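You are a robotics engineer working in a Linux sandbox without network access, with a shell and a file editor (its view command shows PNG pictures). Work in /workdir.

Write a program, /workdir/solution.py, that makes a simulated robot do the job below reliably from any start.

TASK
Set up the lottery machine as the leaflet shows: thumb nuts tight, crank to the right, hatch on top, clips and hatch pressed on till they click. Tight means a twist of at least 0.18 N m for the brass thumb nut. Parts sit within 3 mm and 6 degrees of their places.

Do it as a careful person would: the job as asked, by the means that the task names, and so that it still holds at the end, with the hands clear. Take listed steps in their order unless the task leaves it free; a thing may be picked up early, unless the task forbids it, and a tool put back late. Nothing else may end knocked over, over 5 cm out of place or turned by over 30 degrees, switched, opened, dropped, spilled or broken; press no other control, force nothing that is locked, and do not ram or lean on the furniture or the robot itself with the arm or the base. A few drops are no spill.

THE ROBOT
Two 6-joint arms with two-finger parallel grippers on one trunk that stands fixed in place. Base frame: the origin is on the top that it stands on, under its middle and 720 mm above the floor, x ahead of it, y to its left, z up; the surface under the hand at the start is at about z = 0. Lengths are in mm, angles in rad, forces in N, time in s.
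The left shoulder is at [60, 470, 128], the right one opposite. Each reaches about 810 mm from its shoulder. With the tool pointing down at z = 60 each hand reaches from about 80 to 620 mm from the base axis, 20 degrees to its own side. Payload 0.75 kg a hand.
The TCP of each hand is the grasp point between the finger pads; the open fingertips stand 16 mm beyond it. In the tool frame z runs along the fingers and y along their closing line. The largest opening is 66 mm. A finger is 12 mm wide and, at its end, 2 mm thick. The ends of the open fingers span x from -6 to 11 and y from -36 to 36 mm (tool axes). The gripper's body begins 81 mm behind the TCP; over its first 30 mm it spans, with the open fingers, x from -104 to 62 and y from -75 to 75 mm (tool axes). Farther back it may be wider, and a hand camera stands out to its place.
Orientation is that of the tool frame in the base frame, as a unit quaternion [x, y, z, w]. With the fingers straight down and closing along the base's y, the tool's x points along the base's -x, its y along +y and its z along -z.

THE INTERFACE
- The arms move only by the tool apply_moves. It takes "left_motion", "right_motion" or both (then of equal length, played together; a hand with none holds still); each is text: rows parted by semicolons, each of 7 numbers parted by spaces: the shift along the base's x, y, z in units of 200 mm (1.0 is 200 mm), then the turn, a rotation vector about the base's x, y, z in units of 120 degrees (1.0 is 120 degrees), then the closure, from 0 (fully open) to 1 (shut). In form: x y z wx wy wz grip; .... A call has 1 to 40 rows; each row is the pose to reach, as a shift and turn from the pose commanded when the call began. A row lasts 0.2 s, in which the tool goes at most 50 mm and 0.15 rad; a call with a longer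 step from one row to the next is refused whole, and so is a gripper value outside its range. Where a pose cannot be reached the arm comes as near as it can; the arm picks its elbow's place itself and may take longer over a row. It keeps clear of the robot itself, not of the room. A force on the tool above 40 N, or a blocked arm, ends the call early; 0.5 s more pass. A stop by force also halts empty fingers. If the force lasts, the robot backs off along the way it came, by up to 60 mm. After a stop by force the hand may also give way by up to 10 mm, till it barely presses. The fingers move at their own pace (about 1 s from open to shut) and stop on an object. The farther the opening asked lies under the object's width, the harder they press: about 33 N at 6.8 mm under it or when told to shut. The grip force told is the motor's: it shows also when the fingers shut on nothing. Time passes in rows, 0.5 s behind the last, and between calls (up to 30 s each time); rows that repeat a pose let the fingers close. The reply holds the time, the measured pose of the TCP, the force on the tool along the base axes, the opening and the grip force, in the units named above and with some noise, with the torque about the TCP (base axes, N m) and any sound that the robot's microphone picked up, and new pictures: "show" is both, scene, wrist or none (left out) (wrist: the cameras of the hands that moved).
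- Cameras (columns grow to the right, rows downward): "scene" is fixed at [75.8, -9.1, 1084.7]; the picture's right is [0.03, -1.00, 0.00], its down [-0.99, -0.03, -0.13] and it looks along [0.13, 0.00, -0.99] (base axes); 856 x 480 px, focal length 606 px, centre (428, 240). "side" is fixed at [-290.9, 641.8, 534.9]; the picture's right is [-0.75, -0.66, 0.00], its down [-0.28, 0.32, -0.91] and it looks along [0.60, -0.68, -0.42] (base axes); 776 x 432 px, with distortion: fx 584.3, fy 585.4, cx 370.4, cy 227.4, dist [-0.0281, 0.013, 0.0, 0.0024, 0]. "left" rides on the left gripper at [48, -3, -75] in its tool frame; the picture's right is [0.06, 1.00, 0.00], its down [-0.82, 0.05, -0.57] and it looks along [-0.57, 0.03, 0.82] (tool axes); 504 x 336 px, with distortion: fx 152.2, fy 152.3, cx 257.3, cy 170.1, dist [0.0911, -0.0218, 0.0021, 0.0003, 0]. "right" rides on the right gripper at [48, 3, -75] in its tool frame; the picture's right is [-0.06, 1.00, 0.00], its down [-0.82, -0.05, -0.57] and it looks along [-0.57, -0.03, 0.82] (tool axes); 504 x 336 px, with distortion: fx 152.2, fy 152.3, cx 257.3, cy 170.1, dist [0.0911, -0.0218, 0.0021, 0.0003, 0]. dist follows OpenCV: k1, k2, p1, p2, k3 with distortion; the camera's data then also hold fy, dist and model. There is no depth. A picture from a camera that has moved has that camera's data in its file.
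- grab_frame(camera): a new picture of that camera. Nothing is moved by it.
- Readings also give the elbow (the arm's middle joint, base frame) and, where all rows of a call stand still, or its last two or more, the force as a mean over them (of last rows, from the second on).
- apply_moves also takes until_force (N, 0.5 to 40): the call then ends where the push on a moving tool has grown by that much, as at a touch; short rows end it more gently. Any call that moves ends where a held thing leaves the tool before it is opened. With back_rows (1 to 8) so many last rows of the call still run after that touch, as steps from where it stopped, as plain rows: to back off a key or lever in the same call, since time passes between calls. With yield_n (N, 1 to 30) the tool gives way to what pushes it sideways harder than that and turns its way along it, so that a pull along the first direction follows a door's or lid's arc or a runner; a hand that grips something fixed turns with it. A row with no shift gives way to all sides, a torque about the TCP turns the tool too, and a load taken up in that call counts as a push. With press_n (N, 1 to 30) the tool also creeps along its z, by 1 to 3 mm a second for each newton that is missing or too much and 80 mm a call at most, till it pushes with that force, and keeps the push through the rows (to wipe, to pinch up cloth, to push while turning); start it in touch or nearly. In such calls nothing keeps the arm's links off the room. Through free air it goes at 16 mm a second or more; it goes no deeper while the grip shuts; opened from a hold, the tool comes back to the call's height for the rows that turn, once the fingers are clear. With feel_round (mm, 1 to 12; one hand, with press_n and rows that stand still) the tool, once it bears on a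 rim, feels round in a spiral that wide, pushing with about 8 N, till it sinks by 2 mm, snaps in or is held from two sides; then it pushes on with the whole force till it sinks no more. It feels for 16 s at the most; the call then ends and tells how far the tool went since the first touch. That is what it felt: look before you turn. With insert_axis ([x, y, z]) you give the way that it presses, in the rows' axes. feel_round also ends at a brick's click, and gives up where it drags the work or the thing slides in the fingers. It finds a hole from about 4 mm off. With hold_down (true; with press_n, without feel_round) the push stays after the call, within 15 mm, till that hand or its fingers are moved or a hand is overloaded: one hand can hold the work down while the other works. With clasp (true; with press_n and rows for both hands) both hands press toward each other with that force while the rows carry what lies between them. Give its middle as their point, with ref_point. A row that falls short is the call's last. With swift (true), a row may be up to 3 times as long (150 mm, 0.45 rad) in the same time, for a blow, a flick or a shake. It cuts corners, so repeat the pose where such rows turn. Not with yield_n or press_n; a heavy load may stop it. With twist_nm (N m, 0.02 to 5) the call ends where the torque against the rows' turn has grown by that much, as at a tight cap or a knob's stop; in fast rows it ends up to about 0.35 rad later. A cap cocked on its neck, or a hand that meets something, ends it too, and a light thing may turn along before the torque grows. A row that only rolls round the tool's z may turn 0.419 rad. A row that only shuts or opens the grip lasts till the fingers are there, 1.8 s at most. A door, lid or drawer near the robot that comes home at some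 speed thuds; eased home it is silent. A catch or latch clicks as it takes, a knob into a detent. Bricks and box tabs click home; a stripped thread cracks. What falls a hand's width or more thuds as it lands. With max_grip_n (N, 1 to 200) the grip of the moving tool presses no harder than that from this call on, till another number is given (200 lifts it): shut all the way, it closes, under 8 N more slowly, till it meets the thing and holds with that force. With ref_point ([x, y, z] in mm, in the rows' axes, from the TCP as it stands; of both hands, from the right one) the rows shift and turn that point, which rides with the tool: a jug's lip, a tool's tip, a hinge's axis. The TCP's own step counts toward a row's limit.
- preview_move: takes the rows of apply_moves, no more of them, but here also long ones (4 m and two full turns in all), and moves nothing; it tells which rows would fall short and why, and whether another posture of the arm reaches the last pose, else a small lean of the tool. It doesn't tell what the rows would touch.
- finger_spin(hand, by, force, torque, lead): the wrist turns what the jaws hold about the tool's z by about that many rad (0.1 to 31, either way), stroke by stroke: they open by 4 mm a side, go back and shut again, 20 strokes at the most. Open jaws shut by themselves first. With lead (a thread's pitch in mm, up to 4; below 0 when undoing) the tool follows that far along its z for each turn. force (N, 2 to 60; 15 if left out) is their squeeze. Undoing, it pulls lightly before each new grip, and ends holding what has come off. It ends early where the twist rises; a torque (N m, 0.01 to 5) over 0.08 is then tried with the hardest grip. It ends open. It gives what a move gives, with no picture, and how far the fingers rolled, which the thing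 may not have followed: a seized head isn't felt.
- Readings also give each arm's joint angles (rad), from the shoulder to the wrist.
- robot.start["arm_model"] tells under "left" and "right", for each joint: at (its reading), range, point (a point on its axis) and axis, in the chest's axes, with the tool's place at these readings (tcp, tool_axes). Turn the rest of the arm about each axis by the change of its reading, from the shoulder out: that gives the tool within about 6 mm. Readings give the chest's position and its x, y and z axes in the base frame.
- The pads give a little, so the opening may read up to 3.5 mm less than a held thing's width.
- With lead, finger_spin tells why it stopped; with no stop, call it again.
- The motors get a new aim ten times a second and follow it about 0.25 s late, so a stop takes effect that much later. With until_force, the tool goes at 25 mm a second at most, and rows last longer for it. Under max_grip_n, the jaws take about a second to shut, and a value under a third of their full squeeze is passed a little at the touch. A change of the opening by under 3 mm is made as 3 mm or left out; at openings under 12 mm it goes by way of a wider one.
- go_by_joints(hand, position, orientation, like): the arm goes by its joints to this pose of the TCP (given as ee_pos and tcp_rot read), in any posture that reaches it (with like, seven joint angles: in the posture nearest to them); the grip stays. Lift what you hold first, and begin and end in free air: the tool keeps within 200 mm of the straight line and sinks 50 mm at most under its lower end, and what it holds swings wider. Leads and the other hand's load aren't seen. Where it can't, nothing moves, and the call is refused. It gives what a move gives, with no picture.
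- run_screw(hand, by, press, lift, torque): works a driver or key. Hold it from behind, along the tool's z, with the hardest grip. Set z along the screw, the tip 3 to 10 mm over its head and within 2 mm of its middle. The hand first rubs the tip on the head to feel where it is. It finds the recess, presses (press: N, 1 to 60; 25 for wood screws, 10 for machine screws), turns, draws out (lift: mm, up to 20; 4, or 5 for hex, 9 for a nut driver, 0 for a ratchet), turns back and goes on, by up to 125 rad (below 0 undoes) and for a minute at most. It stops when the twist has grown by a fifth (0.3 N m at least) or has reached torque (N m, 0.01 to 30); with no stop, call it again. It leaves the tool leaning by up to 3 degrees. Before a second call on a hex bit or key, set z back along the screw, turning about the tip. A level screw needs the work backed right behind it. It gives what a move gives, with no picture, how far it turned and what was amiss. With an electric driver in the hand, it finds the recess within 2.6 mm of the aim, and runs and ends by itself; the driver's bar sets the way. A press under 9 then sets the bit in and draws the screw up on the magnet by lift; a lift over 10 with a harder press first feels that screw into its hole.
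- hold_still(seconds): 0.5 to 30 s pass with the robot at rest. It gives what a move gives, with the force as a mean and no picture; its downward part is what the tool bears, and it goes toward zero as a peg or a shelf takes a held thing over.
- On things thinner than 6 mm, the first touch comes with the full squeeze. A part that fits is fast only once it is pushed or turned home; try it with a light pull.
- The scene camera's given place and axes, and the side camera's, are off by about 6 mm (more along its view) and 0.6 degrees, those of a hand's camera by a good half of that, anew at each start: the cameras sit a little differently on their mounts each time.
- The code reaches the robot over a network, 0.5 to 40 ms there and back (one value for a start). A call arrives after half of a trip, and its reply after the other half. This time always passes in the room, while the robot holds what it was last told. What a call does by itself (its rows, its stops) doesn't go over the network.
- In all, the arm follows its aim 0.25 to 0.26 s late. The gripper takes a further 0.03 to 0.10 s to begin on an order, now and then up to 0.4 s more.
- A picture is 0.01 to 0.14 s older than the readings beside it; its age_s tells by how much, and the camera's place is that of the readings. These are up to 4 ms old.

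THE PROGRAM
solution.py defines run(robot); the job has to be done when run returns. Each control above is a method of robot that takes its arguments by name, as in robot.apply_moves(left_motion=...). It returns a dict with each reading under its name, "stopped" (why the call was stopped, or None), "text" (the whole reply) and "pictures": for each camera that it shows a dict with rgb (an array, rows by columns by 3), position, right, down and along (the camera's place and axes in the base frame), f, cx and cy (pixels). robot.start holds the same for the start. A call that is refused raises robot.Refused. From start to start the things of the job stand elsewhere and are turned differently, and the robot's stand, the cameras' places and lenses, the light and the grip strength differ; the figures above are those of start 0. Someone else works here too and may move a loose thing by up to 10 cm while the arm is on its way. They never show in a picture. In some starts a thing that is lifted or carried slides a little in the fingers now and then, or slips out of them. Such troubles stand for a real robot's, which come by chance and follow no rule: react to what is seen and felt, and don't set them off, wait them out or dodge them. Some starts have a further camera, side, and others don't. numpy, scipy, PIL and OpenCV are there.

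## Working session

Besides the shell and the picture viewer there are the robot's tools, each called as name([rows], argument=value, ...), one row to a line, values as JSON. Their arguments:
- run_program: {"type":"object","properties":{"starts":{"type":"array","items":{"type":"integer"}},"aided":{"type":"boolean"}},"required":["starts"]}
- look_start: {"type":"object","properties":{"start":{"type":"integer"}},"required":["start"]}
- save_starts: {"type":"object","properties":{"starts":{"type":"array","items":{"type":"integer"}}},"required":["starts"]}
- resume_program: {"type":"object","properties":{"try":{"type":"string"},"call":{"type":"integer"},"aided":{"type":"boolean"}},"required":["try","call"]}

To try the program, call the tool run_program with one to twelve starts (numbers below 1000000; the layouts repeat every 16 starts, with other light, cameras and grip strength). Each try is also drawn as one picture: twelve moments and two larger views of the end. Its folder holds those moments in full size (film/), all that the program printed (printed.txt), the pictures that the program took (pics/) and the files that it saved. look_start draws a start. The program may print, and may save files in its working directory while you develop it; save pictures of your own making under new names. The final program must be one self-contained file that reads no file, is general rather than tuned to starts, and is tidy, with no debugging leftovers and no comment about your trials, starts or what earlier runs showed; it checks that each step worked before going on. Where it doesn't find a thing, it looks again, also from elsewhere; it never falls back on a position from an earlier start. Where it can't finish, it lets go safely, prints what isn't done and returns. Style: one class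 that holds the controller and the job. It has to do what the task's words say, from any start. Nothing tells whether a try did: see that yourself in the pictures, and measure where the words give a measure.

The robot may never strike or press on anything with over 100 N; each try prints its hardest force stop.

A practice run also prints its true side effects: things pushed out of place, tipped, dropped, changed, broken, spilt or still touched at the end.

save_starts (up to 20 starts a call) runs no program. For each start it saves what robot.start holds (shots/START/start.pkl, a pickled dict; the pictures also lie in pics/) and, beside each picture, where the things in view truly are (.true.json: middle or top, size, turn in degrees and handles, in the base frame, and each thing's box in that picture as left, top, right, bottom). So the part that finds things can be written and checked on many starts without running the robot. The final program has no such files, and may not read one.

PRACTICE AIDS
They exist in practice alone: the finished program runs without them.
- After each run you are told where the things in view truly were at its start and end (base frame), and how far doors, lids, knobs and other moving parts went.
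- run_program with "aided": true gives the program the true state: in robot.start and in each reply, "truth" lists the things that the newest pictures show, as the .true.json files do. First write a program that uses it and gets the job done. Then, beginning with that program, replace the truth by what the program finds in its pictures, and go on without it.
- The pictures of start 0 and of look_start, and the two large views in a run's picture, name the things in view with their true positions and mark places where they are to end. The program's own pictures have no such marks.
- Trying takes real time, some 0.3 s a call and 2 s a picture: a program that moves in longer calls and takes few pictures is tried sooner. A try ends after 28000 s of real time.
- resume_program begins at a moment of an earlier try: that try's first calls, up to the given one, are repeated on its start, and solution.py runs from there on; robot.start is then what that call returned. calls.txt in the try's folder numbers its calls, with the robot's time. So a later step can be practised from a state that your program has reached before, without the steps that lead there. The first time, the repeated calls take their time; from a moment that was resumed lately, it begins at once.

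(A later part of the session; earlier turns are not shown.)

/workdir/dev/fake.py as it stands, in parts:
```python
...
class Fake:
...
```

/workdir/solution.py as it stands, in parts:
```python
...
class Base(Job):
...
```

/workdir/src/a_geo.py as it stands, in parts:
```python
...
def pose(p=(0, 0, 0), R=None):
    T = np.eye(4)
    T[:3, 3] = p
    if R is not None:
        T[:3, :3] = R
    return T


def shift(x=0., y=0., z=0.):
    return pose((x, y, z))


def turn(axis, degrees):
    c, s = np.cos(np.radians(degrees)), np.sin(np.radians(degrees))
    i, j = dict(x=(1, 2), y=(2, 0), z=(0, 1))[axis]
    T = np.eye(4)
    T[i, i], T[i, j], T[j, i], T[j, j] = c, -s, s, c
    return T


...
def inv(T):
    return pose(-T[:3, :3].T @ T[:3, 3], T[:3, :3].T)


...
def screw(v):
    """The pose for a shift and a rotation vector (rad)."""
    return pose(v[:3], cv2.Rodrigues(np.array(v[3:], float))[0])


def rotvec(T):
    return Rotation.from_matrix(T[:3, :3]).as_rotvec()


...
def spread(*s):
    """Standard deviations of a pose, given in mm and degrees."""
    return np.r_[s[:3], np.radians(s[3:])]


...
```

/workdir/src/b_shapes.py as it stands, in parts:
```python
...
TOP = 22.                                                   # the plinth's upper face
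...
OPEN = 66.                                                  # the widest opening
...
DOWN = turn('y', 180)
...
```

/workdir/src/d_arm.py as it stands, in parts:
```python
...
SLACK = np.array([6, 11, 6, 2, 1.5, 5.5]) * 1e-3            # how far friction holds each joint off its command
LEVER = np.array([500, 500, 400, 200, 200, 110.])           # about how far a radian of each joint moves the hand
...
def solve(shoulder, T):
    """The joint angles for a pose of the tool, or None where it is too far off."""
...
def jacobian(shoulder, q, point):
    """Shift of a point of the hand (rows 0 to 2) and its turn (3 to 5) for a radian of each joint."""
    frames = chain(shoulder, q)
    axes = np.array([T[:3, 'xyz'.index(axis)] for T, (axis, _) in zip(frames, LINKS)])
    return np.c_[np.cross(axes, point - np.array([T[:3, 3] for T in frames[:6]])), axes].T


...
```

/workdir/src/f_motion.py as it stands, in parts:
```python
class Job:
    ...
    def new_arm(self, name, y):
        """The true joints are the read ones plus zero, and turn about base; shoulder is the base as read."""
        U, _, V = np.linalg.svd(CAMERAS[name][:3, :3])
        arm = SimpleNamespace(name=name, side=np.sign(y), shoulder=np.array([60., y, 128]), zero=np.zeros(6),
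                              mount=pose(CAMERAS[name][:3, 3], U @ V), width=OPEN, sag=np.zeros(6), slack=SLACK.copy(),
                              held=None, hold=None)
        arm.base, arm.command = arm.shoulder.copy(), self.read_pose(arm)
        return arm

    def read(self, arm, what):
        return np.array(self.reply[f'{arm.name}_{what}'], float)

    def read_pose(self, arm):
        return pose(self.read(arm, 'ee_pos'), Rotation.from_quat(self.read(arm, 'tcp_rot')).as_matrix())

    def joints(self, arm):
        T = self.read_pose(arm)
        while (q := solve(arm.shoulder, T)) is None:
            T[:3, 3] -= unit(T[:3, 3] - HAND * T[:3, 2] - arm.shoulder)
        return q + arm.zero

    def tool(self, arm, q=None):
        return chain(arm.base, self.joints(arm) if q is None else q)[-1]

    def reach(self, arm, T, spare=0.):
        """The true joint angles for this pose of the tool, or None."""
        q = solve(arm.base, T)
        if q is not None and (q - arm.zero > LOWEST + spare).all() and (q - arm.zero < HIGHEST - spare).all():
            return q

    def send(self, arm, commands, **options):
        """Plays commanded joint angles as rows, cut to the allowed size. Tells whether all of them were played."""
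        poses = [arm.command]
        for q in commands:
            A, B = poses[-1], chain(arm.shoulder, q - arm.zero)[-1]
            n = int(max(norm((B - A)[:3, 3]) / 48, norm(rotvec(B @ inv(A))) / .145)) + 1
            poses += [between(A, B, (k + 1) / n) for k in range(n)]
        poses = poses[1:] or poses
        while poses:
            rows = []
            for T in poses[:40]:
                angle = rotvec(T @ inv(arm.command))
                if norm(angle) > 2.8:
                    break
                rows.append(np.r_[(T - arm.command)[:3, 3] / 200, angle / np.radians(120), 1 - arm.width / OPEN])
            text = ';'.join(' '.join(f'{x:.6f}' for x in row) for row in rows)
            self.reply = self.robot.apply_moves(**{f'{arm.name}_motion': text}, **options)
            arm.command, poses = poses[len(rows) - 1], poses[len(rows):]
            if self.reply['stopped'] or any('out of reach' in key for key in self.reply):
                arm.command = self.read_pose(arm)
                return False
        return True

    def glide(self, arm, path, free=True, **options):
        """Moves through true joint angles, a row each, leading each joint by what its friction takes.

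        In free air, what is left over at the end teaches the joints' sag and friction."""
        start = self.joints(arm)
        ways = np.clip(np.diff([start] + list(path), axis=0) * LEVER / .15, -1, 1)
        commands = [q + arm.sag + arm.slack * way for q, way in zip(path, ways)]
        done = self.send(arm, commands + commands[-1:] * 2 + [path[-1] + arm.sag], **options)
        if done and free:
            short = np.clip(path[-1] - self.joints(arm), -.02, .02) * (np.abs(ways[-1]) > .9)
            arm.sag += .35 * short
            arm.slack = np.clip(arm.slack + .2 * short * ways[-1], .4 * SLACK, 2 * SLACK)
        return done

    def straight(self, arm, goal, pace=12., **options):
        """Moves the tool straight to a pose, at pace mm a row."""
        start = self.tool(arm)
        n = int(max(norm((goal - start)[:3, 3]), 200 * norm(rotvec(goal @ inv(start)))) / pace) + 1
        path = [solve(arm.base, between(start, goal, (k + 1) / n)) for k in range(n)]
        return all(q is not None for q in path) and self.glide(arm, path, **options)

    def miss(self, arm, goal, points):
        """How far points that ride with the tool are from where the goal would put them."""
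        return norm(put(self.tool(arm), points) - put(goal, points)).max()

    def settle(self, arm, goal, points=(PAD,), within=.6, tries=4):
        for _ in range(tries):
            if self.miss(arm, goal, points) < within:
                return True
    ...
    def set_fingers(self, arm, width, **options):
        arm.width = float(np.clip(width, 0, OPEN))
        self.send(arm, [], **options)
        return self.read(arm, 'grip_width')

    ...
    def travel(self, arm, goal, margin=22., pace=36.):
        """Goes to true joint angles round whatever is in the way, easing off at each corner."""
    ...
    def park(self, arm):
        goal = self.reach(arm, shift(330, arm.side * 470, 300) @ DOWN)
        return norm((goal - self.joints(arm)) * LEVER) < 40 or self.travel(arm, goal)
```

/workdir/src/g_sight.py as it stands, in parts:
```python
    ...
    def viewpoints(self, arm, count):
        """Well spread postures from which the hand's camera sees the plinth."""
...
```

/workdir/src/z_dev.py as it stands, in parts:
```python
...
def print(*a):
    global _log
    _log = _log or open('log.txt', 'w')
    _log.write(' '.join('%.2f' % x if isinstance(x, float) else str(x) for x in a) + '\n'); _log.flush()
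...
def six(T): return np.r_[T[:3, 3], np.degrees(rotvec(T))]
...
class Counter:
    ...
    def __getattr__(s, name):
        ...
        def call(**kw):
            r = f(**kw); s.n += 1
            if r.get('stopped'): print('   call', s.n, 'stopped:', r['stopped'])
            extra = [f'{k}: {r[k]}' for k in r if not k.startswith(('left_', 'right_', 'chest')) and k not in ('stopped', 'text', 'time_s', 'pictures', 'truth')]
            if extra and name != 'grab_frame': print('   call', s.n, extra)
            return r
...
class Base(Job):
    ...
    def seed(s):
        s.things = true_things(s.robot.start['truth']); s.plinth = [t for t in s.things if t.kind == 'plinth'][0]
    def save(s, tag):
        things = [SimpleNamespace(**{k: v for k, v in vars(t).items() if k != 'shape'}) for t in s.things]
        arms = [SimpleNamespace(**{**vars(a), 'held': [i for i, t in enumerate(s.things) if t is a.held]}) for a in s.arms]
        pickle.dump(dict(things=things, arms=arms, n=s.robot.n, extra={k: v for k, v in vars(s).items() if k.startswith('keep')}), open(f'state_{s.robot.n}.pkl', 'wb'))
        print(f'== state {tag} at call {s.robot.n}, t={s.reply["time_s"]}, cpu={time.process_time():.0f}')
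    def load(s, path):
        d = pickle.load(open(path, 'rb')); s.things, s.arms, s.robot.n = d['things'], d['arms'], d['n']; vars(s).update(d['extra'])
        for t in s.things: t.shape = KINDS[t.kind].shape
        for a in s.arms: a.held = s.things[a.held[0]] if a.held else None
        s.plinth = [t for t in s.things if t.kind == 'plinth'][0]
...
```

View /workdir/tmp/m.png

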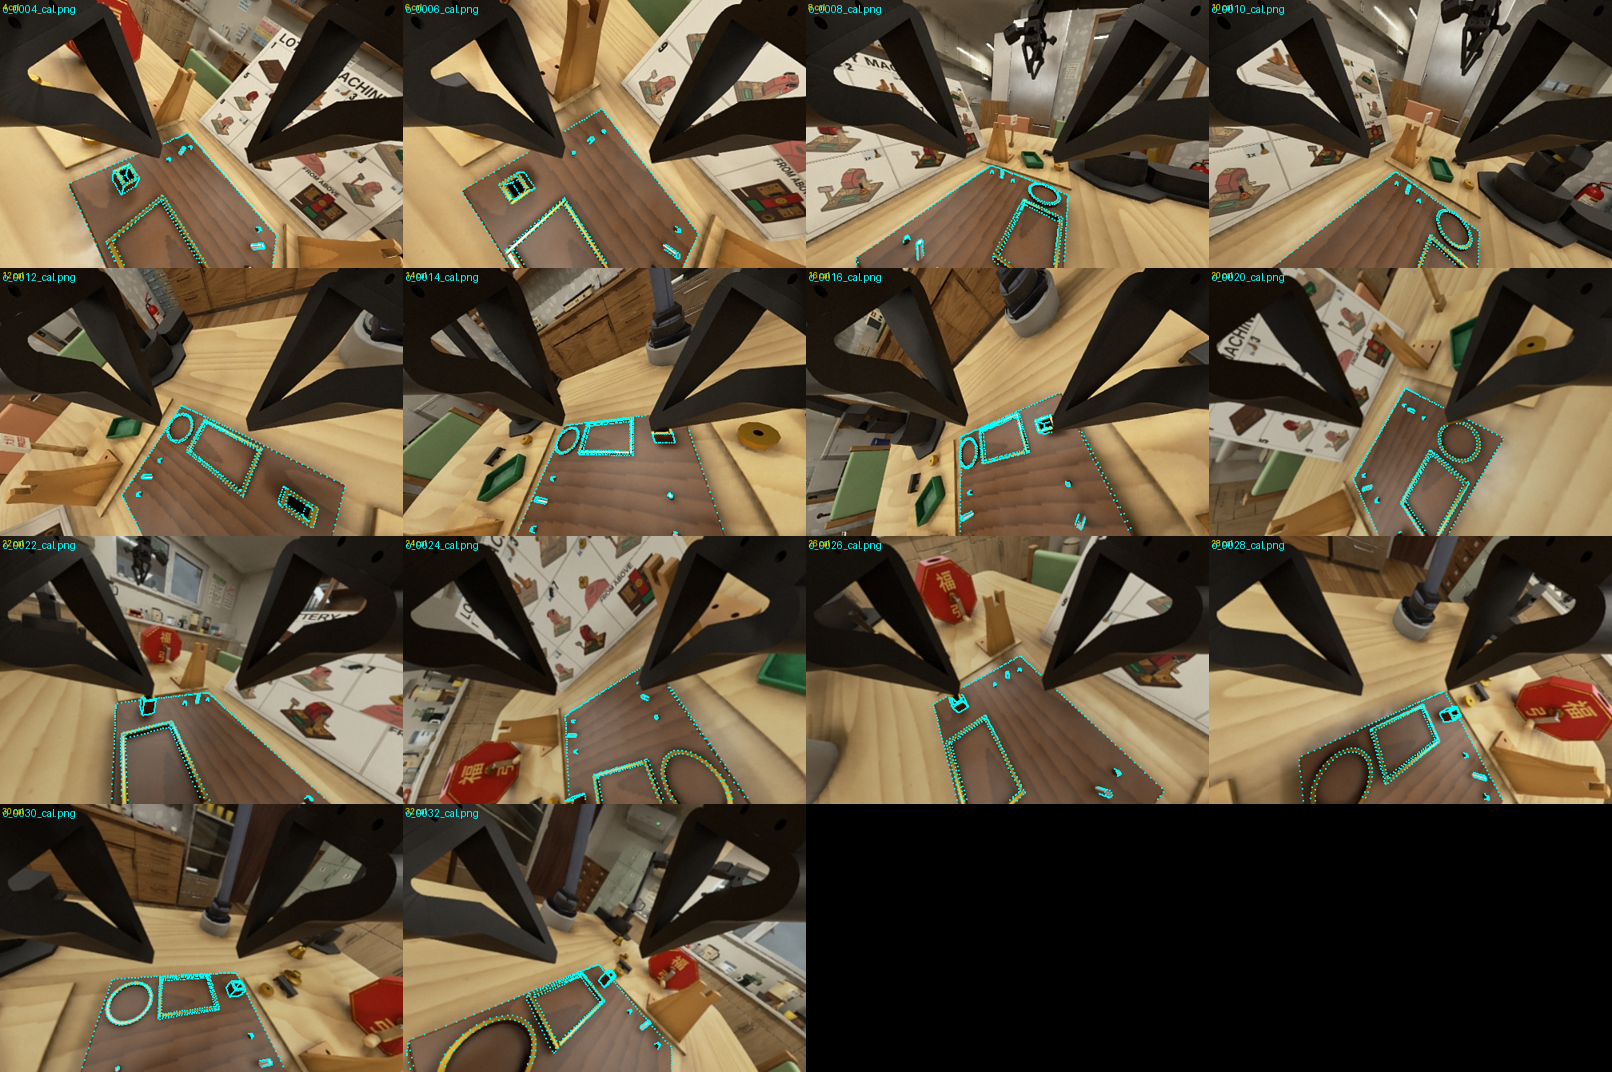

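```bash
cd /workdir; python3 - <<'E'
s=open('/workdir/src/f_motion.py').read()
old=s[s.index('    def glide('):s.index('    def straight(')]
new='''    def glide(self, arm, path, free=True, **options):
        """Moves through true joint angles, a row each, leading each joint by what its friction takes."""
        ways = np.clip(np.diff([self.joints(arm)] + list(path), axis=0) * LEVER / .15, -1, 1)
        commands = [q + arm.slack * way for q, way in zip(path, ways)]
        done = self.send(arm, commands + commands[-1:] * 2 + [path[-1]], **options)
        if done and free:
            self.learn(arm, path[-1], ways[-1])
        return done

    def learn(self, arm, q, way):
        """A Kalman step: what a move in free air fell short by tells the true command and the joints' friction."""
        T = self.tool(arm, q)
        J = jacobian(arm.base, q, T[:3, 3])
        to_joints = np.linalg.inv(np.r_[J[:3], T[:3, :3].T @ J[3:]])
        moved = np.abs(way) > .9
        H = np.c_[-to_joints, np.diag(way)][moved]
        noise = (.16 * to_joints[:, :3] @ to_joints[:, :3].T + 1.5e-6 * np.eye(6))[moved][:, moved]
        arm.doubt[:6, :6] += np.diag(spread(.2, .2, .2, .04, .04, .04) ** 2)
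        gain = arm.doubt @ H.T @ np.linalg.inv(H @ arm.doubt @ H.T + noise)
        x = gain @ np.clip(q - self.joints(arm), -.04, .04)[moved]
        arm.doubt -= gain @ H @ arm.doubt
        arm.command = pose(x[:3]) @ arm.command @ screw(np.r_[0, 0, 0, x[3:6]])
        arm.slack = np.clip(arm.slack + x[6:], .2 * SLACK, 2.5 * SLACK)

    def doubt_command(self, arm, mm=4., degrees=1.):
        arm.doubt[:6, :6] += np.diag(spread(*[mm] * 3, *[degrees] * 3) ** 2)

'''
s=s.replace(old,new)
s=s.replace("width=OPEN, sag=np.zeros(6), slack=SLACK.copy(),\n                              held=None, hold=None)","width=OPEN, slack=SLACK.copy(),\n                              doubt=np.diag(np.r_[np.zeros(6), .4 * SLACK] ** 2), held=None, hold=None)")
s=s.replace("        arm.base, arm.command = arm.shoulder.copy(), self.read_pose(arm)\n","        arm.base, arm.command = arm.shoulder.copy(), self.read_pose(arm)\n        self.doubt_command(arm)\n")
s=s.replace("                arm.command = self.read_pose(arm)\n","                arm.command = self.read_pose(arm)\n                self.doubt_command(arm)\n")
open('/workdir/src/f_motion.py','w').write(s)
s=open('/workdir/src/z_dev.py').read()
s=s.replace("if not k.startswith(('left_', 'right_', 'chest'))","if not k.startswith(('left_', 'right_', 'chest')) and 'allow a turn' not in k")
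open('/workdir/src/z_dev.py','w').write(s)
E
cat > dev/x2.py <<'E'
REC=[]
class Dev(Base):
    def send(s, arm, commands, **kw):
        r = super().send(arm, commands, **kw)
        REC.append(dict(arm=arm.name, cmd=arm.command.copy(), tag=s.tag, r={k: v for k, v in s.reply.items() if k.startswith(arm.name)})); pickle.dump(REC, open('rec.pkl','wb'))
        return r
    def glide(s, arm, path, **kw):
        r = super().glide(arm, path, **kw)
        print(s.tag, len(path), 'err mrad', ((path[-1] - s.joints(arm)) * 1e3).round(1), 'mm', (s.tool(arm, path[-1]) - s.tool(arm))[:3, 3].round(1), 'slack', (arm.slack * 1e3).round(1))
        return r
def run(robot):
    s = Dev(robot); s.seed(); s.tag='free'
    for arm in s.arms: s.park(arm)
    arm = s.arms[1]
    for q in s.viewpoints(arm, 6): s.travel(arm, q, 40)
    s.set_fingers(arm, 0)
    for tilt, yaw in ((0, 0), (-35, 90)):
        T = s.plinth.T @ shift(0, 20, TOP + 16) @ turn('z', yaw + 90) @ turn('y', tilt) @ DOWN
        s.tag='free'; s.travel(arm, s.reach(arm, shift(z=30) @ T))
        s.tag='fine'
        for k in range(8): s.straight(arm, shift(*s.rng.normal(size=3) * (3 if k % 2 else 1)) @ shift(z=15) @ T)
        s.tag='press'
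        for dz in (0, -6, -12, -18, -24, -30, -20, -10, 0, 15):
            s.send(arm, [s.reach(arm, shift(z=dz) @ T)] * 4)
            print('press', dz, six(s.tool(arm) @ inv(T))[3:], (s.tool(arm) - T)[:3, 3], s.read(arm, 'contact_force'), s.read(arm, 'moment'))
            if s.read(arm, 'contact_force')[2] > 30: break
        s.send(arm, [s.reach(arm, shift(z=30) @ T)] * 2)
E
./mk dev/x2.py
```

```text
(no output)
```

run_program(starts=[0], aided=true)

```text
start 0: the program ran to its end; ended at 95 s after 42 calls; force stops 0; side effects: none; picture: runs/010_start0/film.png
truly, at the start (base frame, mm): lottery plinth middle [291.0, -60.0, 23.0], turned -93.0 degrees; drum upright middle [380.0, 138.0, 71.0], turned 90.0 degrees; drum upright middle [380.0, -278.0, 71.0], turned -90.0 degrees; red lottery drum middle [362.0, 299.0, 78.0], turned -90.0 degrees; green ball dish middle [253.0, -286.0, 19.0], turned -85.0 degrees; prize sign middle [385.0, -400.0, 78.0], turned -90.0 degrees; brass hand bell middle [186.0, 322.0, 51.0], turned 81.0 degrees; brass thumb nut middle [245.0, 120.0, 17.0], turned -90.0 degrees; black axle clip middle [245.0, 180.0, 18.0], turned -90.0 degrees; brass thumb nut middle [185.0, -253.0, 17.0], turned -35.0 degrees; black axle clip middle [200.0, -385.0, 18.0], turned -90.0 degrees; gold drum hatch middle [240.0, 250.0, 22.0], turned -90.0 degrees; large lottery parts board middle [320.0, 255.0, 4.0], turned -90.0 degrees; lottery machine leaflet middle [571.0, -92.0, 133.0], turned -94.0 degrees; small lottery parts board middle [295.0, -325.0, 15.0], turned -90.0 degrees
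truly, at the end (base frame, mm): lottery plinth middle [291.0, -60.0, 23.0], turned -93.0 degrees; drum upright middle [380.0, 138.0, 71.0], turned 90.0 degrees; drum upright middle [380.0, -278.0, 71.0], turned -90.0 degrees; red lottery drum middle [362.0, 299.0, 78.0], turned -90.0 degrees; green ball dish middle [253.0, -286.0, 19.0], turned -85.0 degrees; prize sign middle [385.0, -400.0, 78.0], turned -90.0 degrees; brass hand bell middle [186.0, 322.0, 51.0], turned 81.0 degrees; brass thumb nut middle [245.0, 120.0, 17.0], turned -90.0 degrees; black axle clip middle [245.0, 180.0, 18.0], turned -90.0 degrees; brass thumb nut middle [185.0, -253.0, 17.0], turned -35.0 degrees; black axle clip middle [200.0, -385.0, 18.0], turned -90.0 degrees; gold drum hatch middle [240.0, 250.0, 22.0], turned -90.0 degrees; lottery machine leaflet middle [571.0, -92.0, 133.0], turned -94.0 degrees; small lottery parts board middle [295.0, -325.0, 15.0], turned -90.0 degrees; large lottery parts board middle [320.0, 255.0, 4.0], turned -90.0 degrees
```

```bash
cd /workdir; cat $(ls -d runs/* | tail -1)/log.txt
```

```text
free 13 err mrad [-7.  -0.5 11.4  8.2 -6.9 -5.1] mm [-0.2 -0.3 -3.2] slack [ 5.9 10.   6.4  2.   1.5  5.5]
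free 20 err mrad [ 14.1  -4.4  23.1 -18.5 -21.    9.6] mm [ 0.4  0.2 -5.6] slack [5.8 9.6 6.4 2.  1.5 5.5]
free 33 err mrad [ -9.6 -10.5  -5.4  24.7  -3.7 -21.3] mm [ 1.  -0.7  3.7] slack [5.7 8.2 1.2 2.4 1.2 5.5]
free 13 err mrad [ -3.8  -6.6 -13.7   4.2  -1.1  -4.1] mm [1.7 2.7 6.8] slack [8.4 5.1 5.7 3.5 0.3 5.5]
free 14 err mrad [  4.2 -14.6  -2.2 -15.7  -4.   12.4] mm [0.7 0.4 7.9] slack [7.4 8.5 4.2 3.1 0.9 5.5]
free 17 err mrad [ 2.  -9.6 -5.8 -8.1  0.2  2.2] mm [0.8 0.4 6.9] slack [8.1 6.5 5.8 3.7 0.8 5.5]
free 19 err mrad [  0.1 -31.4  29.2 -10.5 -40.8   8.2] mm [ 1.8 -0.9  5.1] slack [6.2 8.6 3.8 3.7 1.7 5.5]
free 12 err mrad [  2.6  -8.3   0.6   5.1 -15.1  -8.7] mm [1.2 2.2 3.6] slack [5.9 9.2 2.3 3.9 1.9 5.5]
free 33 err mrad [ -2.1  -8.9  -7.2   4.8 -15.9  -5.3] mm [3.2 5.  6.2] slack [6.  8.6 4.2 3.7 1.4 4.3]
fine 1 err mrad [ -1.7  -4.7 -16.5  -0.4  -2.1   0.9] mm [3.8 4.6 6.8] slack [6.3 6.6 1.6 3.7 1.7 4.2]
fine 2 err mrad [ -2.   -4.8 -15.8   1.5  -1.8  -0.2] mm [3.5 4.4 6.7] slack [6.5 6.1 3.2 3.8 1.6 4.2]
fine 1 err mrad [ -3.  -17.8  -4.   -0.2  -6.   -4.5] mm [3.2 2.5 9.6] slack [6.3 8.4 2.9 3.8 2.1 3.5]
fine 2 err mrad [ -1.5  -2.5 -13.1   2.4  -4.   -1.9] mm [2.9 4.1 4.9] slack [6.4 8.1 4.  3.9 2.  3.7]
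fine 1 err mrad [ -2.3 -12.2  -4.7   0.1   0.7   0. ] mm [2.1 1.4 7.1] slack [6.2 9.3 3.8 3.9 2.1 3.8]
fine 2 err mrad [ 1.2 -8.  -8.5  0.1  0.4  3.5] mm [1.1 2.9 6.2] slack [ 6.2 10.5  5.2  3.9  2.3  3.8]
fine 1 err mrad [ 1.   0.3 -3.7 -0.   3.3  3.3] mm [-0.2  0.6  0.9] slack [ 6.2 10.6  5.3  3.9  2.2  3.9]
fine 1 err mrad [-1.6 -0.8 -6.7  0.8 -5.9 -1.5] mm [2.2 2.5 2.2] slack [ 6.2 10.3  5.5  3.9  1.9  3.9]
press 0 [ 0.22 -0.24  0.02] [-2.47  1.45  3.9 ] [0.7 5.2 5.8] [-0.12  0.07 -0.05]
press -6 [ 0.56 -0.47  0.02] [-2.17  2.35  3.8 ] [ 1.5  3.1 11.9] [-0.25  0.13 -0.03]
press -12 [ 1.01 -0.71  0.02] [-1.17  3.55  3.6 ] [-0.9  0.3 16.1] [-0.26  0.21 -0.01]
press -18 [ 1.69 -0.96  0.14] [-0.57  4.55  3.7 ] [-1.  -2.6 21.5] [-0.34  0.21  0.  ]
press -24 [ 2.03 -1.31  0.13] [0.33 5.85 3.6 ] [-2.6 -3.5 27.4] [-0.38  0.25  0.02]
press -30 [ 2.48 -1.67  0.13] [1.33 7.35 3.6 ] [-2.6 -3.6 34.2] [-0.46  0.42  0.06]
free 29 err mrad [  6.1 -10.1  13.7  -1.9 -45.7   6. ] mm [3.6 1.  2. ] slack [ 5.6 10.3  7.1  4.4  2.9  3.1]
fine 2 err mrad [  3.   -3.9  -2.5  -1.  -18.9   5.9] mm [3.1 2.5 3.3] slack [5.3 9.8 6.5 4.5 3.  2.7]
fine 1 err mrad [  0.7  -2.4  -5.2   1.9 -10.9   1. ] mm [3.  2.4 3.4] slack [5.2 9.7 7.1 4.5 3.4 2.7]
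fine 1 err mrad [-0.4 -6.9 -2.   1.1 -4.5  1.1] mm [1.8 1.1 4.2] slack [ 5.3 10.1  6.8  4.6  3.4  2.6]
fine 1 err mrad [ -2.   -1.7  -8.6 -10.1   0.5   5.8] mm [3.  1.1 3.1] slack [ 5.4 10.3  6.5  4.5  3.4  2.8]
fine 1 err mrad [-1.6  0.6 -7.1 -4.5 -5.1  2.2] mm [3.3 1.3 2. ] slack [ 5.5 10.2  6.7  4.7  3.   2.7]
fine 1 err mrad [ -1.    2.6  -3.5   4.7  -1.1 -10.5] mm [1.1 0.9 0.2] slack [ 5.7 10.2  6.5  4.7  3.   3. ]
fine 1 err mrad [-2.3 -2.1 -3.9 -7.6 -2.5  7.7] mm [2.6 0.1 1.9] slack [ 5.8 10.3  6.6  4.8  2.8  3.1]
fine 1 err mrad [ 1.8 -1.3 -0.9  2.6 -0.6  0.4] mm [-0.4  1.   1.1] slack [ 5.8 10.2  6.7  4.9  2.8  3.1]
press 0 [ 0.98 -0.7  -0.52] [5.43 0.95 8.2 ] [1.3 0.2 4.9] [-0.02 -0.03 -0.09]
press -6 [ 1.49 -0.87 -0.57] [5.83 2.25 8.3 ] [-0.6 -2.4 11.2] [-0.12  0.08  0.01]
press -12 [ 2.35 -1.2  -0.67] [7.13 4.55 8.3 ] [-2.1 -5.9 16.7] [-0.17  0.08  0.  ]
press -18 [ 2.96 -1.63 -0.72] [8.23 6.65 8.2 ] [-2.7 -6.  21.2] [-0.14  0.08  0.05]
press -24 [ 3.53 -2.08 -0.69] [9.33 8.35 8.4 ] [-4.1 -9.9 25.3] [-0.17  0.05  0.04]
press -30 [ 4.22 -2.38 -0.86] [10.93 10.15  8.3 ] [ -5.3 -10.9  31.1] [-0.18  0.02  0.03]
```

```bash
cd /workdir; cat > dev/k1.py <<'E'
import sys; sys.path.insert(0,'/workdir')
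exec(open('/workdir/src/a_geo.py').read()); exec(open('/workdir/src/d_arm.py').read())
import pickle
np.set_printoptions(precision=1, suppress=True, linewidth=200)
R=[r for r in pickle.load(open(sys.argv[1]+'/rec.pkl','rb')) if r['arm']=='right']
sh=np.array([60,-470,128.]); D=[]
for r in R:
    a=r['r']; T=pose(a['right_ee_pos'],Rotation.from_quat(a['right_tcp_rot']).as_matrix()); q=solve(sh,T); c=solve(sh,r['cmd'])
    J=jacobian(sh,q,T[:3,3]); J[:3]/=1000
    F=np.array(a.get('right_mean force',a['right_contact_force'])); tau=-J.T@np.r_[F,a['right_moment']]
    D.append((r['tag'],c-q,tau,q,T,r['cmd']))
P=[d for d in D if d[0]=='press']
K=[]
for j in range(6):
    h=len(P)//2
    x=np.concatenate([np.array([d[1][j] for d in p])-np.mean([d[1][j] for d in p]) for p in (P[:h],P[h:])]); y=np.concatenate([np.array([d[2][j] for d in p])-np.mean([d[2][j] for d in p]) for p in (P[:h],P[h:])])
    K.append(x@y/(x@x)); print(j,'K %.1f'%K[-1],'corr %.2f'%np.corrcoef(x,y)[0,1],'range mrad %.0f'%(np.ptp(x)*1e3))
K=np.array(K)
for t,e,tau,q,T,C in D: print(t,'lag',e*1e3,'tau/K',tau/K*1e3,'tau',tau.round(2).tolist())
E
python3 dev/k1.py runs/010_start0
```

```text
0 K 94.1 corr 0.57 range mrad 4
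1 K 222.0 corr 1.00 range mrad 78
2 K 261.2 corr 0.99 range mrad 32
3 K 40.9 corr 0.56 range mrad 17
4 K 67.7 corr 0.84 range mrad 28
5 K 6.5 corr 0.62 range mrad 18
free lag [ 14.1  -4.4  23.1 -18.5 -21.    9.6] tau/K [ 0.8  0.1  0.3  2.9 -1.5  4.2] tau [0.08, 0.01, 0.09, 0.12, -0.1, 0.03]
free lag [ -9.6 -10.5  -5.4  24.7  -3.7 -21.3] tau/K [1.5 0.6 4.1 7.2 4.8 6.4] tau [0.14, 0.12, 1.06, 0.29, 0.33, 0.04]
free lag [ -3.8  -6.6 -13.7   4.2  -1.1  -4.1] tau/K [  2.5  -3.5 -11.5 -11.6 -26.8  -9.8] tau [0.23, -0.79, -3.0, -0.47, -1.81, -0.06]
free lag [  4.2 -14.6  -2.2 -15.7  -4.   12.4] tau/K [ 1.7 -3.4  4.5  1.9 12.9 10.6] tau [0.16, -0.75, 1.18, 0.08, 0.88, 0.07]
free lag [ 2.  -9.6 -5.8 -8.1  0.2  2.2] tau/K [ 2.3  4.1  4.9  1.  11.9  3. ] tau [0.22, 0.91, 1.28, 0.04, 0.81, 0.02]
free lag [  0.1 -31.4  29.2 -10.5 -40.8   8.2] tau/K [-3.3 -2.4  4.4 -0.7 15.8 -0.5] tau [-0.31, -0.53, 1.16, -0.03, 1.07, -0.0]
free lag [  2.6  -8.3   0.6   5.1 -15.1  -8.7] tau/K [ 7.8  0.9  5.1 -4.5 12.5 -9.9] tau [0.74, 0.21, 1.32, -0.18, 0.84, -0.06]
free lag [ 1.6 -5.3 -5.6  1.6 -7.4 -3.2] tau/K [ 5.3 -0.4  5.4 -7.  12.7 -9.4] tau [0.5, -0.09, 1.41, -0.28, 0.86, -0.06]
free lag [ -2.1  -8.9  -7.2   4.8 -15.9  -5.3] tau/K [-5.9 -0.4 -0.7 -4.5 -2.1  9.4] tau [-0.55, -0.09, -0.18, -0.19, -0.14, 0.06]
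fine lag [ -1.7  -4.7 -16.5  -0.4  -2.1   0.9] tau/K [-5.7 -0.2 -0.4 -6.5 -1.8  5. ] tau [-0.53, -0.06, -0.12, -0.27, -0.12, 0.03]
fine lag [ -2.   -4.8 -15.8   1.5  -1.8  -0.2] tau/K [ 3.5 -0.8 -1.7  3.4 -4.7 -0. ] tau [0.33, -0.19, -0.44, 0.14, -0.32, -0.0]
fine lag [ -3.  -17.8  -4.   -0.2  -6.   -4.5] tau/K [ -0.3  -3.7   4.   -2.6  18.  -13.8] tau [-0.02, -0.82, 1.04, -0.11, 1.22, -0.09]
fine lag [ -1.5  -2.5 -13.1   2.4  -4.   -1.9] tau/K [ -2.1  -3.5  -7.9  -2.1 -18.   -6.3] tau [-0.2, -0.77, -2.06, -0.09, -1.22, -0.04]
fine lag [ -2.3 -12.2  -4.7   0.1   0.7   0. ] tau/K [ 2.1 -0.1  4.7  1.2 15.1 -9.3] tau [0.2, -0.03, 1.23, 0.05, 1.02, -0.06]
fine lag [ 1.2 -8.  -8.5  0.1  0.4  3.5] tau/K [ 0.5 -2.8  3.3  1.  14.8  3.1] tau [0.05, -0.62, 0.87, 0.04, 1.0, 0.02]
fine lag [ 1.   0.3 -3.7 -0.   3.3  3.3] tau/K [ 2.7  2.7  6.9  1.1 17.3  3.1] tau [0.25, 0.59, 1.8, 0.05, 1.17, 0.02]
fine lag [-1.6 -0.8 -6.7  0.8 -5.9 -1.5] tau/K [-0.5 -3.5 -4.1  1.1 -7.3  7.7] tau [-0.05, -0.78, -1.07, 0.05, -0.49, 0.05]
press lag [-6.6  8.9 -1.3  1.6 -2.1 -6.9] tau/K [-5.1 12.1 10.1 -5.3 10.6 -7.7] tau [-0.48, 2.68, 2.63, -0.22, 0.72, -0.05]
press lag [-7.2 18.6  3.1  2.2 -9.1 -7.7] tau/K [-2.9 24.6 15.  -2.6  5.9 -4.5] tau [-0.27, 5.46, 3.92, -0.11, 0.4, -0.03]
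press lag [ -6.5  27.6   8.4   1.7 -14.5  -6.8] tau/K [-4.7 33.6 16.2 -5.1 -3.6 -1.6] tau [-0.44, 7.47, 4.23, -0.21, -0.24, -0.01]
press lag [ -5.5  40.7   7.8  -1.1 -14.5  -2.7] tau/K [ -3.6  43.5  18.   -3.2 -12.3  -0.1] tau [-0.34, 9.66, 4.71, -0.13, -0.83, -0.0]
press lag [ -6.2  49.7  13.3   1.4 -20.9  -4.5] tau/K [ -5.1  55.   22.4  -4.2 -15.7   3.1] tau [-0.48, 12.21, 5.86, -0.17, -1.06, 0.02]
press lag [ -6.6  59.5  17.9   2.8 -25.3  -5.4] tau/K [ -4.3  69.   28.6  -4.9 -18.2   8.5] tau [-0.41, 15.31, 7.46, -0.2, -1.23, 0.06]
press lag [ -5.  -13.6 -13.2   2.4   2.7  -5.4] tau/K [  0.6 -10.1  -4.2   0.8   3.5  -3.2] tau [0.06, -2.25, -1.1, 0.03, 0.24, -0.02]
free lag [  6.1 -10.1  13.7  -1.9 -45.7   6. ] tau/K [-2.1 -3.6 -4.1  4.2 -4.5  7.5] tau [-0.19, -0.8, -1.08, 0.17, -0.31, 0.05]
fine lag [  3.   -3.9  -2.5  -1.  -18.9   5.9] tau/K [ 4.5 -2.3 -1.1  4.2  1.2  9.8] tau [0.42, -0.52, -0.3, 0.17, 0.08, 0.06]
fine lag [  0.7  -2.4  -5.2   1.9 -10.9   1. ] tau/K [-0.6 -1.4 -3.1  6.  -5.8 18.8] tau [-0.06, -0.31, -0.82, 0.24, -0.39, 0.12]
fine lag [-0.4 -6.9 -2.   1.1 -4.5  1.1] tau/K [ 0.6 -2.6  1.   0.6  3.7  8.1] tau [0.05, -0.58, 0.26, 0.02, 0.25, 0.05]
fine lag [ -2.   -1.7  -8.6 -10.1   0.5   5.8] tau/K [-4.7 -4.  -3.9  2.2 -4.6 -4.8] tau [-0.44, -0.89, -1.03, 0.09, -0.31, -0.03]
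fine lag [-1.6  0.6 -7.1 -4.5 -5.1  2.2] tau/K [-2.8  0.6  1.5 -2.9  0.7 -5.9] tau [-0.26, 0.14, 0.39, -0.12, 0.05, -0.04]
fine lag [ -1.    2.6  -3.5   4.7  -1.1 -10.5] tau/K [ 6.1  1.8 -0.2  3.2 -0.4  6.7] tau [0.57, 0.39, -0.06, 0.13, -0.02, 0.04]
fine lag [-2.3 -2.1 -3.9 -7.6 -2.5  7.7] tau/K [-1.9 -1.1  0.9 -1.3  1.7 -3.5] tau [-0.18, -0.24, 0.23, -0.05, 0.12, -0.02]
fine lag [ 1.8 -1.3 -0.9  2.6 -0.6  0.4] tau/K [ 0.  -4.9 -4.3  4.1 -4.6 -1.1] tau [0.0, -1.09, -1.13, 0.17, -0.31, -0.01]
press lag [ 7.7 12.4  6.  -5.5  1.9  3.8] tau/K [ 6.7 12.1  7.5 -6.6  6.8 -8.4] tau [0.63, 2.69, 1.97, -0.27, 0.46, -0.05]
press lag [ 7.6 23.7  8.9 -3.1 -3.1 -2.7] tau/K [  5.8  23.1  11.6 -10.6   3.5  -5.2] tau [0.54, 5.12, 3.04, -0.43, 0.24, -0.03]
press lag [  8.   32.9  11.8 -15.5  -2.8   5.9] tau/K [  6.2  34.6  15.2 -14.2   0.8  -6.1] tau [0.58, 7.68, 3.96, -0.58, 0.06, -0.04]
press lag [  6.9  42.6  15.4 -15.9  -2.7   4.1] tau/K [  4.2  43.1  18.  -17.2  -1.7  -0.2] tau [0.4, 9.57, 4.71, -0.7, -0.12, -0.0]
press lag [  6.6  53.8  18.2 -14.9  -3.9   2.8] tau/K [  3.4  52.3  20.2 -19.2  -4.9   1.8] tau [0.32, 11.6, 5.28, -0.79, -0.33, 0.01]
press lag [  7.4  63.5  21.  -20.   -4.6   3.8] tau/K [  4.   61.5  22.8 -21.5  -7.1   3.6] tau [0.37, 13.64, 5.95, -0.88, -0.48, 0.02]
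press lag [  4.7 -14.7  -9.5  -9.1   2.8  14.8] tau/K [  4.1 -12.   -7.2  10.9  -1.2  12.3] tau [0.39, -2.67, -1.88, 0.45, -0.08, 0.08]
```

```bash
cd /workdir; cat >> dev/k1.py <<'E'
print()
for (t,e,tau,q,T,C),r in zip(D,R): print(t,'cmd',C[:3,3],'meas',T[:3,3],'rot',np.degrees(rotvec(inv(C)@T)), [k for k in r['r'] if 'joint' not in k][5:])
E
python3 dev/k1.py runs/010_start0 | tail -40 | head -19; cat runs/010_start0/calls.txt | sed -n 8,20p
```

```text
free cmd [ 330. -470.  300.] meas [ 329.6 -470.2  305.6] rot [-1.   0.1  0. ] ['right_finger_force', 'right_elbow']
free cmd [ 248.2 -119.2  162.7] meas [ 247.2 -118.5  159. ] rot [ 0.2 -0.5 -0.7] ['right_finger_force', 'right_elbow']
free cmd [255.  -57.7 158.8] meas [253.3 -60.4 152. ] rot [ 1.1 -0.2 -0.5] ['right_finger_force', 'right_elbow']
free cmd [311.2 -85.5 169.6] meas [310.5 -85.9 161.7] rot [0.1 1.3 0.1] ['right_finger_force', 'right_elbow']
free cmd [325.4  -3.  150. ] meas [324.6  -3.4 143.1] rot [-0.4  0.9 -0. ] ['right_finger_force', 'right_elbow']
free cmd [229.6 -73.  177.9] meas [227.8 -72.1 172.8] rot [-2.  -1.5 -0.4] ['right_finger_force', 'right_elbow']
free cmd [ 273.1 -137.2  160.6] meas [ 271.9 -139.4  157. ] rot [-1.  -0.7  0.7] ['right_finger_force', 'right_elbow']
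free cmd [ 273.5 -137.5  161. ] meas [ 271.8 -139.5  157. ] rot [-0.7 -0.5  0.5] ['right_grip_width', 'right_finger_force', 'right_elbow']
free cmd [311. -61.  68.] meas [307.8 -66.   61.8] rot [1.7 0.6 0.1] ['right_finger_force', 'right_elbow']
fine cmd [310.4 -61.7  54.1] meas [306.6 -66.3  47.3] rot [ 1.2  0.7 -0.1] ['right_finger_force', 'right_elbow']
fine cmd [315.1 -58.4  54.1] meas [311.6 -62.8  47.4] rot [ 1.2  0.5 -0.1] ['right_finger_force', 'right_elbow']
fine cmd [310.5 -61.   53.9] meas [307.3 -63.5  44.3] rot [1.4 0.8 0.1] ['right_finger_force', 'right_elbow']
fine cmd [317.4 -58.3  52.2] meas [314.5 -62.4  47.3] rot [ 1.   0.4 -0. ] ['right_finger_force', 'right_elbow']
fine cmd [311.  -61.5  52.2] meas [308.9 -62.9  45.1] rot [ 0.8  0.4 -0.1] ['right_finger_force', 'right_elbow']
fine cmd [310.4 -60.5  58.5] meas [309.3 -63.4  52.3] rot [ 0.8  0.4 -0.1] ['right_finger_force', 'right_elbow']
fine cmd [311.  -59.7  54.8] meas [311.2 -60.3  53.9] rot [-0.   0.  -0.1] ['right_finger_force', 'right_elbow']
fine cmd [311.2 -56.2  55.1] meas [309.  -58.7  52.9] rot [ 0.7  0.3 -0. ] ['right_finger_force', 'right_elbow']
press cmd [311. -61.  38.] meas [308.5 -59.6  41.9] rot [-0.2 -0.2 -0. ] ['right_grip_width', 'right_finger_force', 'right_elbow']
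press cmd [311. -61.  32.] meas [308.8 -58.7  41.8] rot [-0.6 -0.4 -0. ] ['right_grip_width', 'right_finger_force', 'right_elbow']
8 37.7 s apply_moves
9 39.2 s apply_moves
10 45.6 s apply_moves
11 47.5 s apply_moves
12 48.8 s apply_moves
13 50.4 s apply_moves
14 51.7 s apply_moves
15 53.2 s apply_moves
16 54.6 s apply_moves
17 56.2 s apply_moves
18 57.5 s apply_moves
19 58.9 s apply_moves
20 60.2 s apply_moves
```

```bash
cd /workdir/tmp && python3 -c "
import sys; sys.path[:0]=['/workdir','/workdir/dev']
from fake import Fake
from solution import *
import builtins
r=Fake(0); s=Base(r); s.seed(); arm=s.arms[1]
s.park(arm)
for q in s.viewpoints(arm,4): s.travel(arm,q,40)
T=s.tool(arm)
arm.command=shift(3,4,6)@arm.command
for k in range(8):
    G=shift(*s.rng.normal(size=3)*3)@T
    s.straight(arm,G); builtins.print((G-s.tool(arm))[:3,3], np.sqrt(np.diag(arm.doubt))*[1,1,1,1e3,1e3,1e3,1e3,1e3,1e3,1e3,1e3,1e3])
"
```

```text
[3. 4. 6.] [0.46 0.39 0.34 0.96 0.92 2.65 1.25 0.79 0.84 0.55 0.49 2.18]
[2.18 3.59 5.03] [0.34 0.32 0.34 0.89 0.87 1.13 0.82 0.69 0.77 0.52 0.48 1.  ]
[1.67 2.57 3.91] [0.35 0.32 0.34 0.88 0.85 1.18 0.78 0.65 0.72 0.48 0.45 0.94]
[1.3  1.9  3.14] [0.33 0.3  0.35 0.9  0.86 1.06 0.67 0.61 0.66 0.45 0.44 0.8 ]
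[1.01 1.42 2.62] [0.34 0.31 0.35 0.91 0.88 1.09 0.62 0.56 0.64 0.45 0.43 0.74]
[0.82 1.09 2.14] [0.33 0.31 0.36 1.04 0.98 1.14 0.57 0.53 0.62 0.45 0.43 0.73]
[0.67 0.89 1.83] [0.33 0.31 0.36 0.94 0.89 1.07 0.52 0.52 0.57 0.42 0.41 0.63]
[0.53 0.66 1.47] [0.34 0.31 0.36 0.93 0.89 1.09 0.51 0.52 0.55 0.41 0.4  0.6 ]
```

```bash
cd /workdir; cat > dev/x2.py <<'E'
REC=[]
class Dev(Base):
    def send(s, arm, commands, **kw):
        r = super().send(arm, commands, **kw)
        REC.append(dict(arm=arm.name, cmd=arm.command.copy(), qs=commands, tag=s.tag, r={k: v for k, v in s.reply.items() if k.startswith(arm.name)})); pickle.dump(REC, open('rec.pkl','wb'))
        return r
    def learn(s, *a): pass
def run(robot):
    s = Dev(robot); s.seed(); s.tag='free'
    for arm in s.arms: s.park(arm)
    arm = s.arms[1]
    Q = s.viewpoints(arm, 4) + [s.reach(arm, shift(*p) @ DOWN) for p in ((250, -300, 120), (500, -500, 200))]
    for q in Q:
        s.tag='free'; s.travel(arm, q, 40)
        s.tag='step'
        for k in range(12): s.send(arm, [q + s.rng.normal(size=6) * .02] * 3)
        s.tag='fine'
        for k in range(6): s.glide(arm, [q + s.rng.normal(size=6) * .005])
E
./mk dev/x2.py
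cat > dev/k2.py <<'E'
exec(open('/workdir/src/a_geo.py').read()); exec(open('/workdir/src/d_arm.py').read())
import pickle, sys, glob
import matplotlib; matplotlib.use('Agg'); import matplotlib.pyplot as plt
np.set_printoptions(precision=1, suppress=True, linewidth=200)
runs=sys.argv[1:]; fig,ax=plt.subplots(6,len(runs),figsize=(8*len(runs),11),squeeze=False)
for n,run in enumerate(runs):
    R=[r for r in pickle.load(open(run+'/rec.pkl','rb')) if r['arm']=='right']
    sh=np.array([60,-470,128.]); Q=[];C=[];P=[]
    for r in R:
        a=r['r']; T=pose(a['right_ee_pos'],Rotation.from_quat(a['right_tcp_rot']).as_matrix()); Q.append(solve(sh,T)); C.append(solve(sh,r['cmd'])); P.append(r['qs'][-2])
    Q,C,P=map(np.array,(Q,C,P)); d=np.diff(Q,axis=0,prepend=Q[:1]); tag=np.array([r['tag'] for r in R])
    for j in range(6):
        for t,m in (('step','o'),('fine','x'),('free','s')):
            k=np.flatnonzero(tag==t); ax[j,n].scatter(k,(Q-P)[k,j]*1e3,c=np.where(d[k,j]>.002,'r',np.where(d[k,j]<-.002,'b','0.7')),marker=m,s=16)
        ax[j,n].grid()
plt.tight_layout(); plt.savefig('/workdir/tmp/m.png',dpi=90)
E
python3 -c "import matplotlib"
```

```text
Traceback (most recent call last):
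  File "<string>", line 1, in <module>
    import matplotlib
ModuleNotFoundError: No module named 'matplotlib'
```

run_program(starts=[0,1], aided=true)

```text
start 0: the program ran to its end; ended at 181 s after 118 calls; force stops 0; side effects: none; picture: runs/011_start0/film.png
truly, at the start (base frame, mm): lottery plinth middle [291.0, -60.0, 23.0], turned -93.0 degrees; drum upright middle [380.0, 138.0, 71.0], turned 90.0 degrees; drum upright middle [380.0, -278.0, 71.0], turned -90.0 degrees; red lottery drum middle [362.0, 299.0, 78.0], turned -90.0 degrees; green ball dish middle [253.0, -286.0, 19.0], turned -85.0 degrees; prize sign middle [385.0, -400.0, 78.0], turned -90.0 degrees; brass hand bell middle [186.0, 322.0, 51.0], turned 81.0 degrees; brass thumb nut middle [245.0, 120.0, 17.0], turned -90.0 degrees; black axle clip middle [245.0, 180.0, 18.0], turned -90.0 degrees; brass thumb nut middle [185.0, -253.0, 17.0], turned -35.0 degrees; black axle clip middle [200.0, -385.0, 18.0], turned -90.0 degrees; gold drum hatch middle [240.0, 250.0, 22.0], turned -90.0 degrees; large lottery parts board middle [320.0, 255.0, 4.0], turned -90.0 degrees; lottery machine leaflet middle [571.0, -92.0, 133.0], turned -94.0 degrees; small lottery parts board middle [295.0, -325.0, 15.0], turned -90.0 degrees
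truly, at the end (base frame, mm): lottery plinth middle [291.0, -60.0, 23.0], turned -93.0 degrees; drum upright middle [380.0, 138.0, 71.0], turned 90.0 degrees; drum upright middle [380.0, -278.0, 71.0], turned -90.0 degrees; red lottery drum middle [362.0, 299.0, 78.0], turned -90.0 degrees; green ball dish middle [253.0, -286.0, 19.0], turned -85.0 degrees; prize sign middle [385.0, -400.0, 78.0], turned -90.0 degrees; brass hand bell middle [186.0, 322.0, 51.0], turned 81.0 degrees; brass thumb nut middle [245.0, 120.0, 17.0], turned -90.0 degrees; black axle clip middle [245.0, 180.0, 18.0], turned -90.0 degrees; brass thumb nut middle [185.0, -253.0, 17.0], turned -35.0 degrees; black axle clip middle [200.0, -385.0, 18.0], turned -90.0 degrees; gold drum hatch middle [240.0, 250.0, 22.0], turned -90.0 degrees; small lottery parts board middle [295.0, -325.0, 15.0], turned -90.0 degrees; large lottery parts board middle [320.0, 255.0, 4.0], turned -90.0 degrees; lottery machine leaflet middle [571.0, -92.0, 133.0], turned -94.0 degrees

start 1: the program ran to its end; ended at 177 s after 117 calls; force stops 0; side effects: none; picture: runs/011_start1/film.png
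truly, at the start (base frame, mm): lottery plinth middle [292.0, -68.0, 23.0], turned -88.0 degrees; drum upright middle [380.0, 138.0, 71.0], turned 90.0 degrees; drum upright middle [380.0, -278.0, 71.0], turned -90.0 degrees; red lottery drum middle [362.0, 299.0, 78.0], turned -90.0 degrees; green ball dish middle [275.0, -280.0, 19.0], turned -90.0 degrees; prize sign middle [385.0, -400.0, 78.0], turned -90.0 degrees; brass hand bell middle [211.0, 364.0, 55.0], turned 172.0 degrees; brass thumb nut middle [245.0, 120.0, 17.0], turned -90.0 degrees; black axle clip middle [245.0, 180.0, 18.0], turned -90.0 degrees; brass thumb nut middle [184.0, -260.0, 17.0], turned 9.0 degrees; black axle clip middle [127.0, -306.0, 10.0], turned 36.0 degrees; gold drum hatch middle [240.0, 250.0, 22.0], turned -90.0 degrees; large lottery parts board middle [320.0, 255.0, 4.0], turned -90.0 degrees; lottery machine leaflet middle [567.0, -98.0, 133.0], turned -91.0 degrees; small lottery parts board middle [295.0, -325.0, 15.0], turned -90.0 degrees
truly, at the end (base frame, mm): lottery plinth middle [292.0, -68.0, 23.0], turned -88.0 degrees; drum upright middle [380.0, 138.0, 71.0], turned 90.0 degrees; drum upright middle [380.0, -278.0, 71.0], turned -90.0 degrees; red lottery drum middle [362.0, 299.0, 78.0], turned -90.0 degrees; green ball dish middle [275.0, -280.0, 19.0], turned -90.0 degrees; prize sign middle [385.0, -400.0, 78.0], turned -90.0 degrees; brass hand bell middle [211.0, 364.0, 55.0], turned 172.0 degrees; brass thumb nut middle [245.0, 120.0, 17.0], turned -90.0 degrees; black axle clip middle [245.0, 180.0, 18.0], turned -90.0 degrees; brass thumb nut middle [184.0, -260.0, 17.0], turned 9.0 degrees; black axle clip middle [127.0, -306.0, 10.0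], turned 36.0 degrees; gold drum hatch middle [240.0, 250.0, 22.0], turned -90.0 degrees; small lottery parts board middle [295.0, -325.0, 15.0], turned -90.0 degrees; large lottery parts board middle [320.0, 255.0, 4.0], turned -90.0 degrees; lottery machine leaflet middle [567.0, -98.0, 133.0], turned -91.0 degrees
```

```bash
cd /workdir; cat > dev/k2.py <<'E'
exec(open('/workdir/src/a_geo.py').read()); exec(open('/workdir/src/d_arm.py').read())
import pickle, sys, glob
from PIL import Image, ImageDraw
np.set_printoptions(precision=1, suppress=True, linewidth=200)
runs=sys.argv[1:]; im=Image.new('RGB',(750*len(runs),960),'white'); dr=ImageDraw.Draw(im)
for n,run in enumerate(runs):
    R=[r for r in pickle.load(open(run+'/rec.pkl','rb')) if r['arm']=='right']
    sh=np.array([60,-470,128.]); Q=[];C=[];P=[]
    for r in R:
        a=r['r']; T=pose(a['right_ee_pos'],Rotation.from_quat(a['right_tcp_rot']).as_matrix()); Q.append(solve(sh,T)); C.append(solve(sh,r['cmd'])); P.append(r['qs'][-2])
    Q,C,P=map(np.array,(Q,C,P)); d=np.diff(Q,axis=0,prepend=Q[:1]); tag=np.array([r['tag'] for r in R])
    for j in range(6):
        for g in range(-30,31,10): dr.line([750*n,160*j+80-g*2.2,750*n+730,160*j+80-g*2.2],fill='black' if g==0 else '#ddd')
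        for k in range(len(Q)):
            x,y=750*n+10+6*k,160*j+80-(Q-P)[k,j]*2200; c='red' if d[k,j]>.002 else 'blue' if d[k,j]<-.002 else 'gray'
            if tag[k]=='step': dr.ellipse([x-2,y-2,x+2,y+2],fill=c)
            elif tag[k]=='fine': dr.rectangle([x-2,y-2,x+2,y+2],outline=c)
            else: dr.rectangle([x-4,y-4,x+4,y+4],fill=c)
im.save('/workdir/tmp/m.png')
E
python3 dev/k2.py runs/011_start0 runs/011_start1
```

```text
(no output)
```

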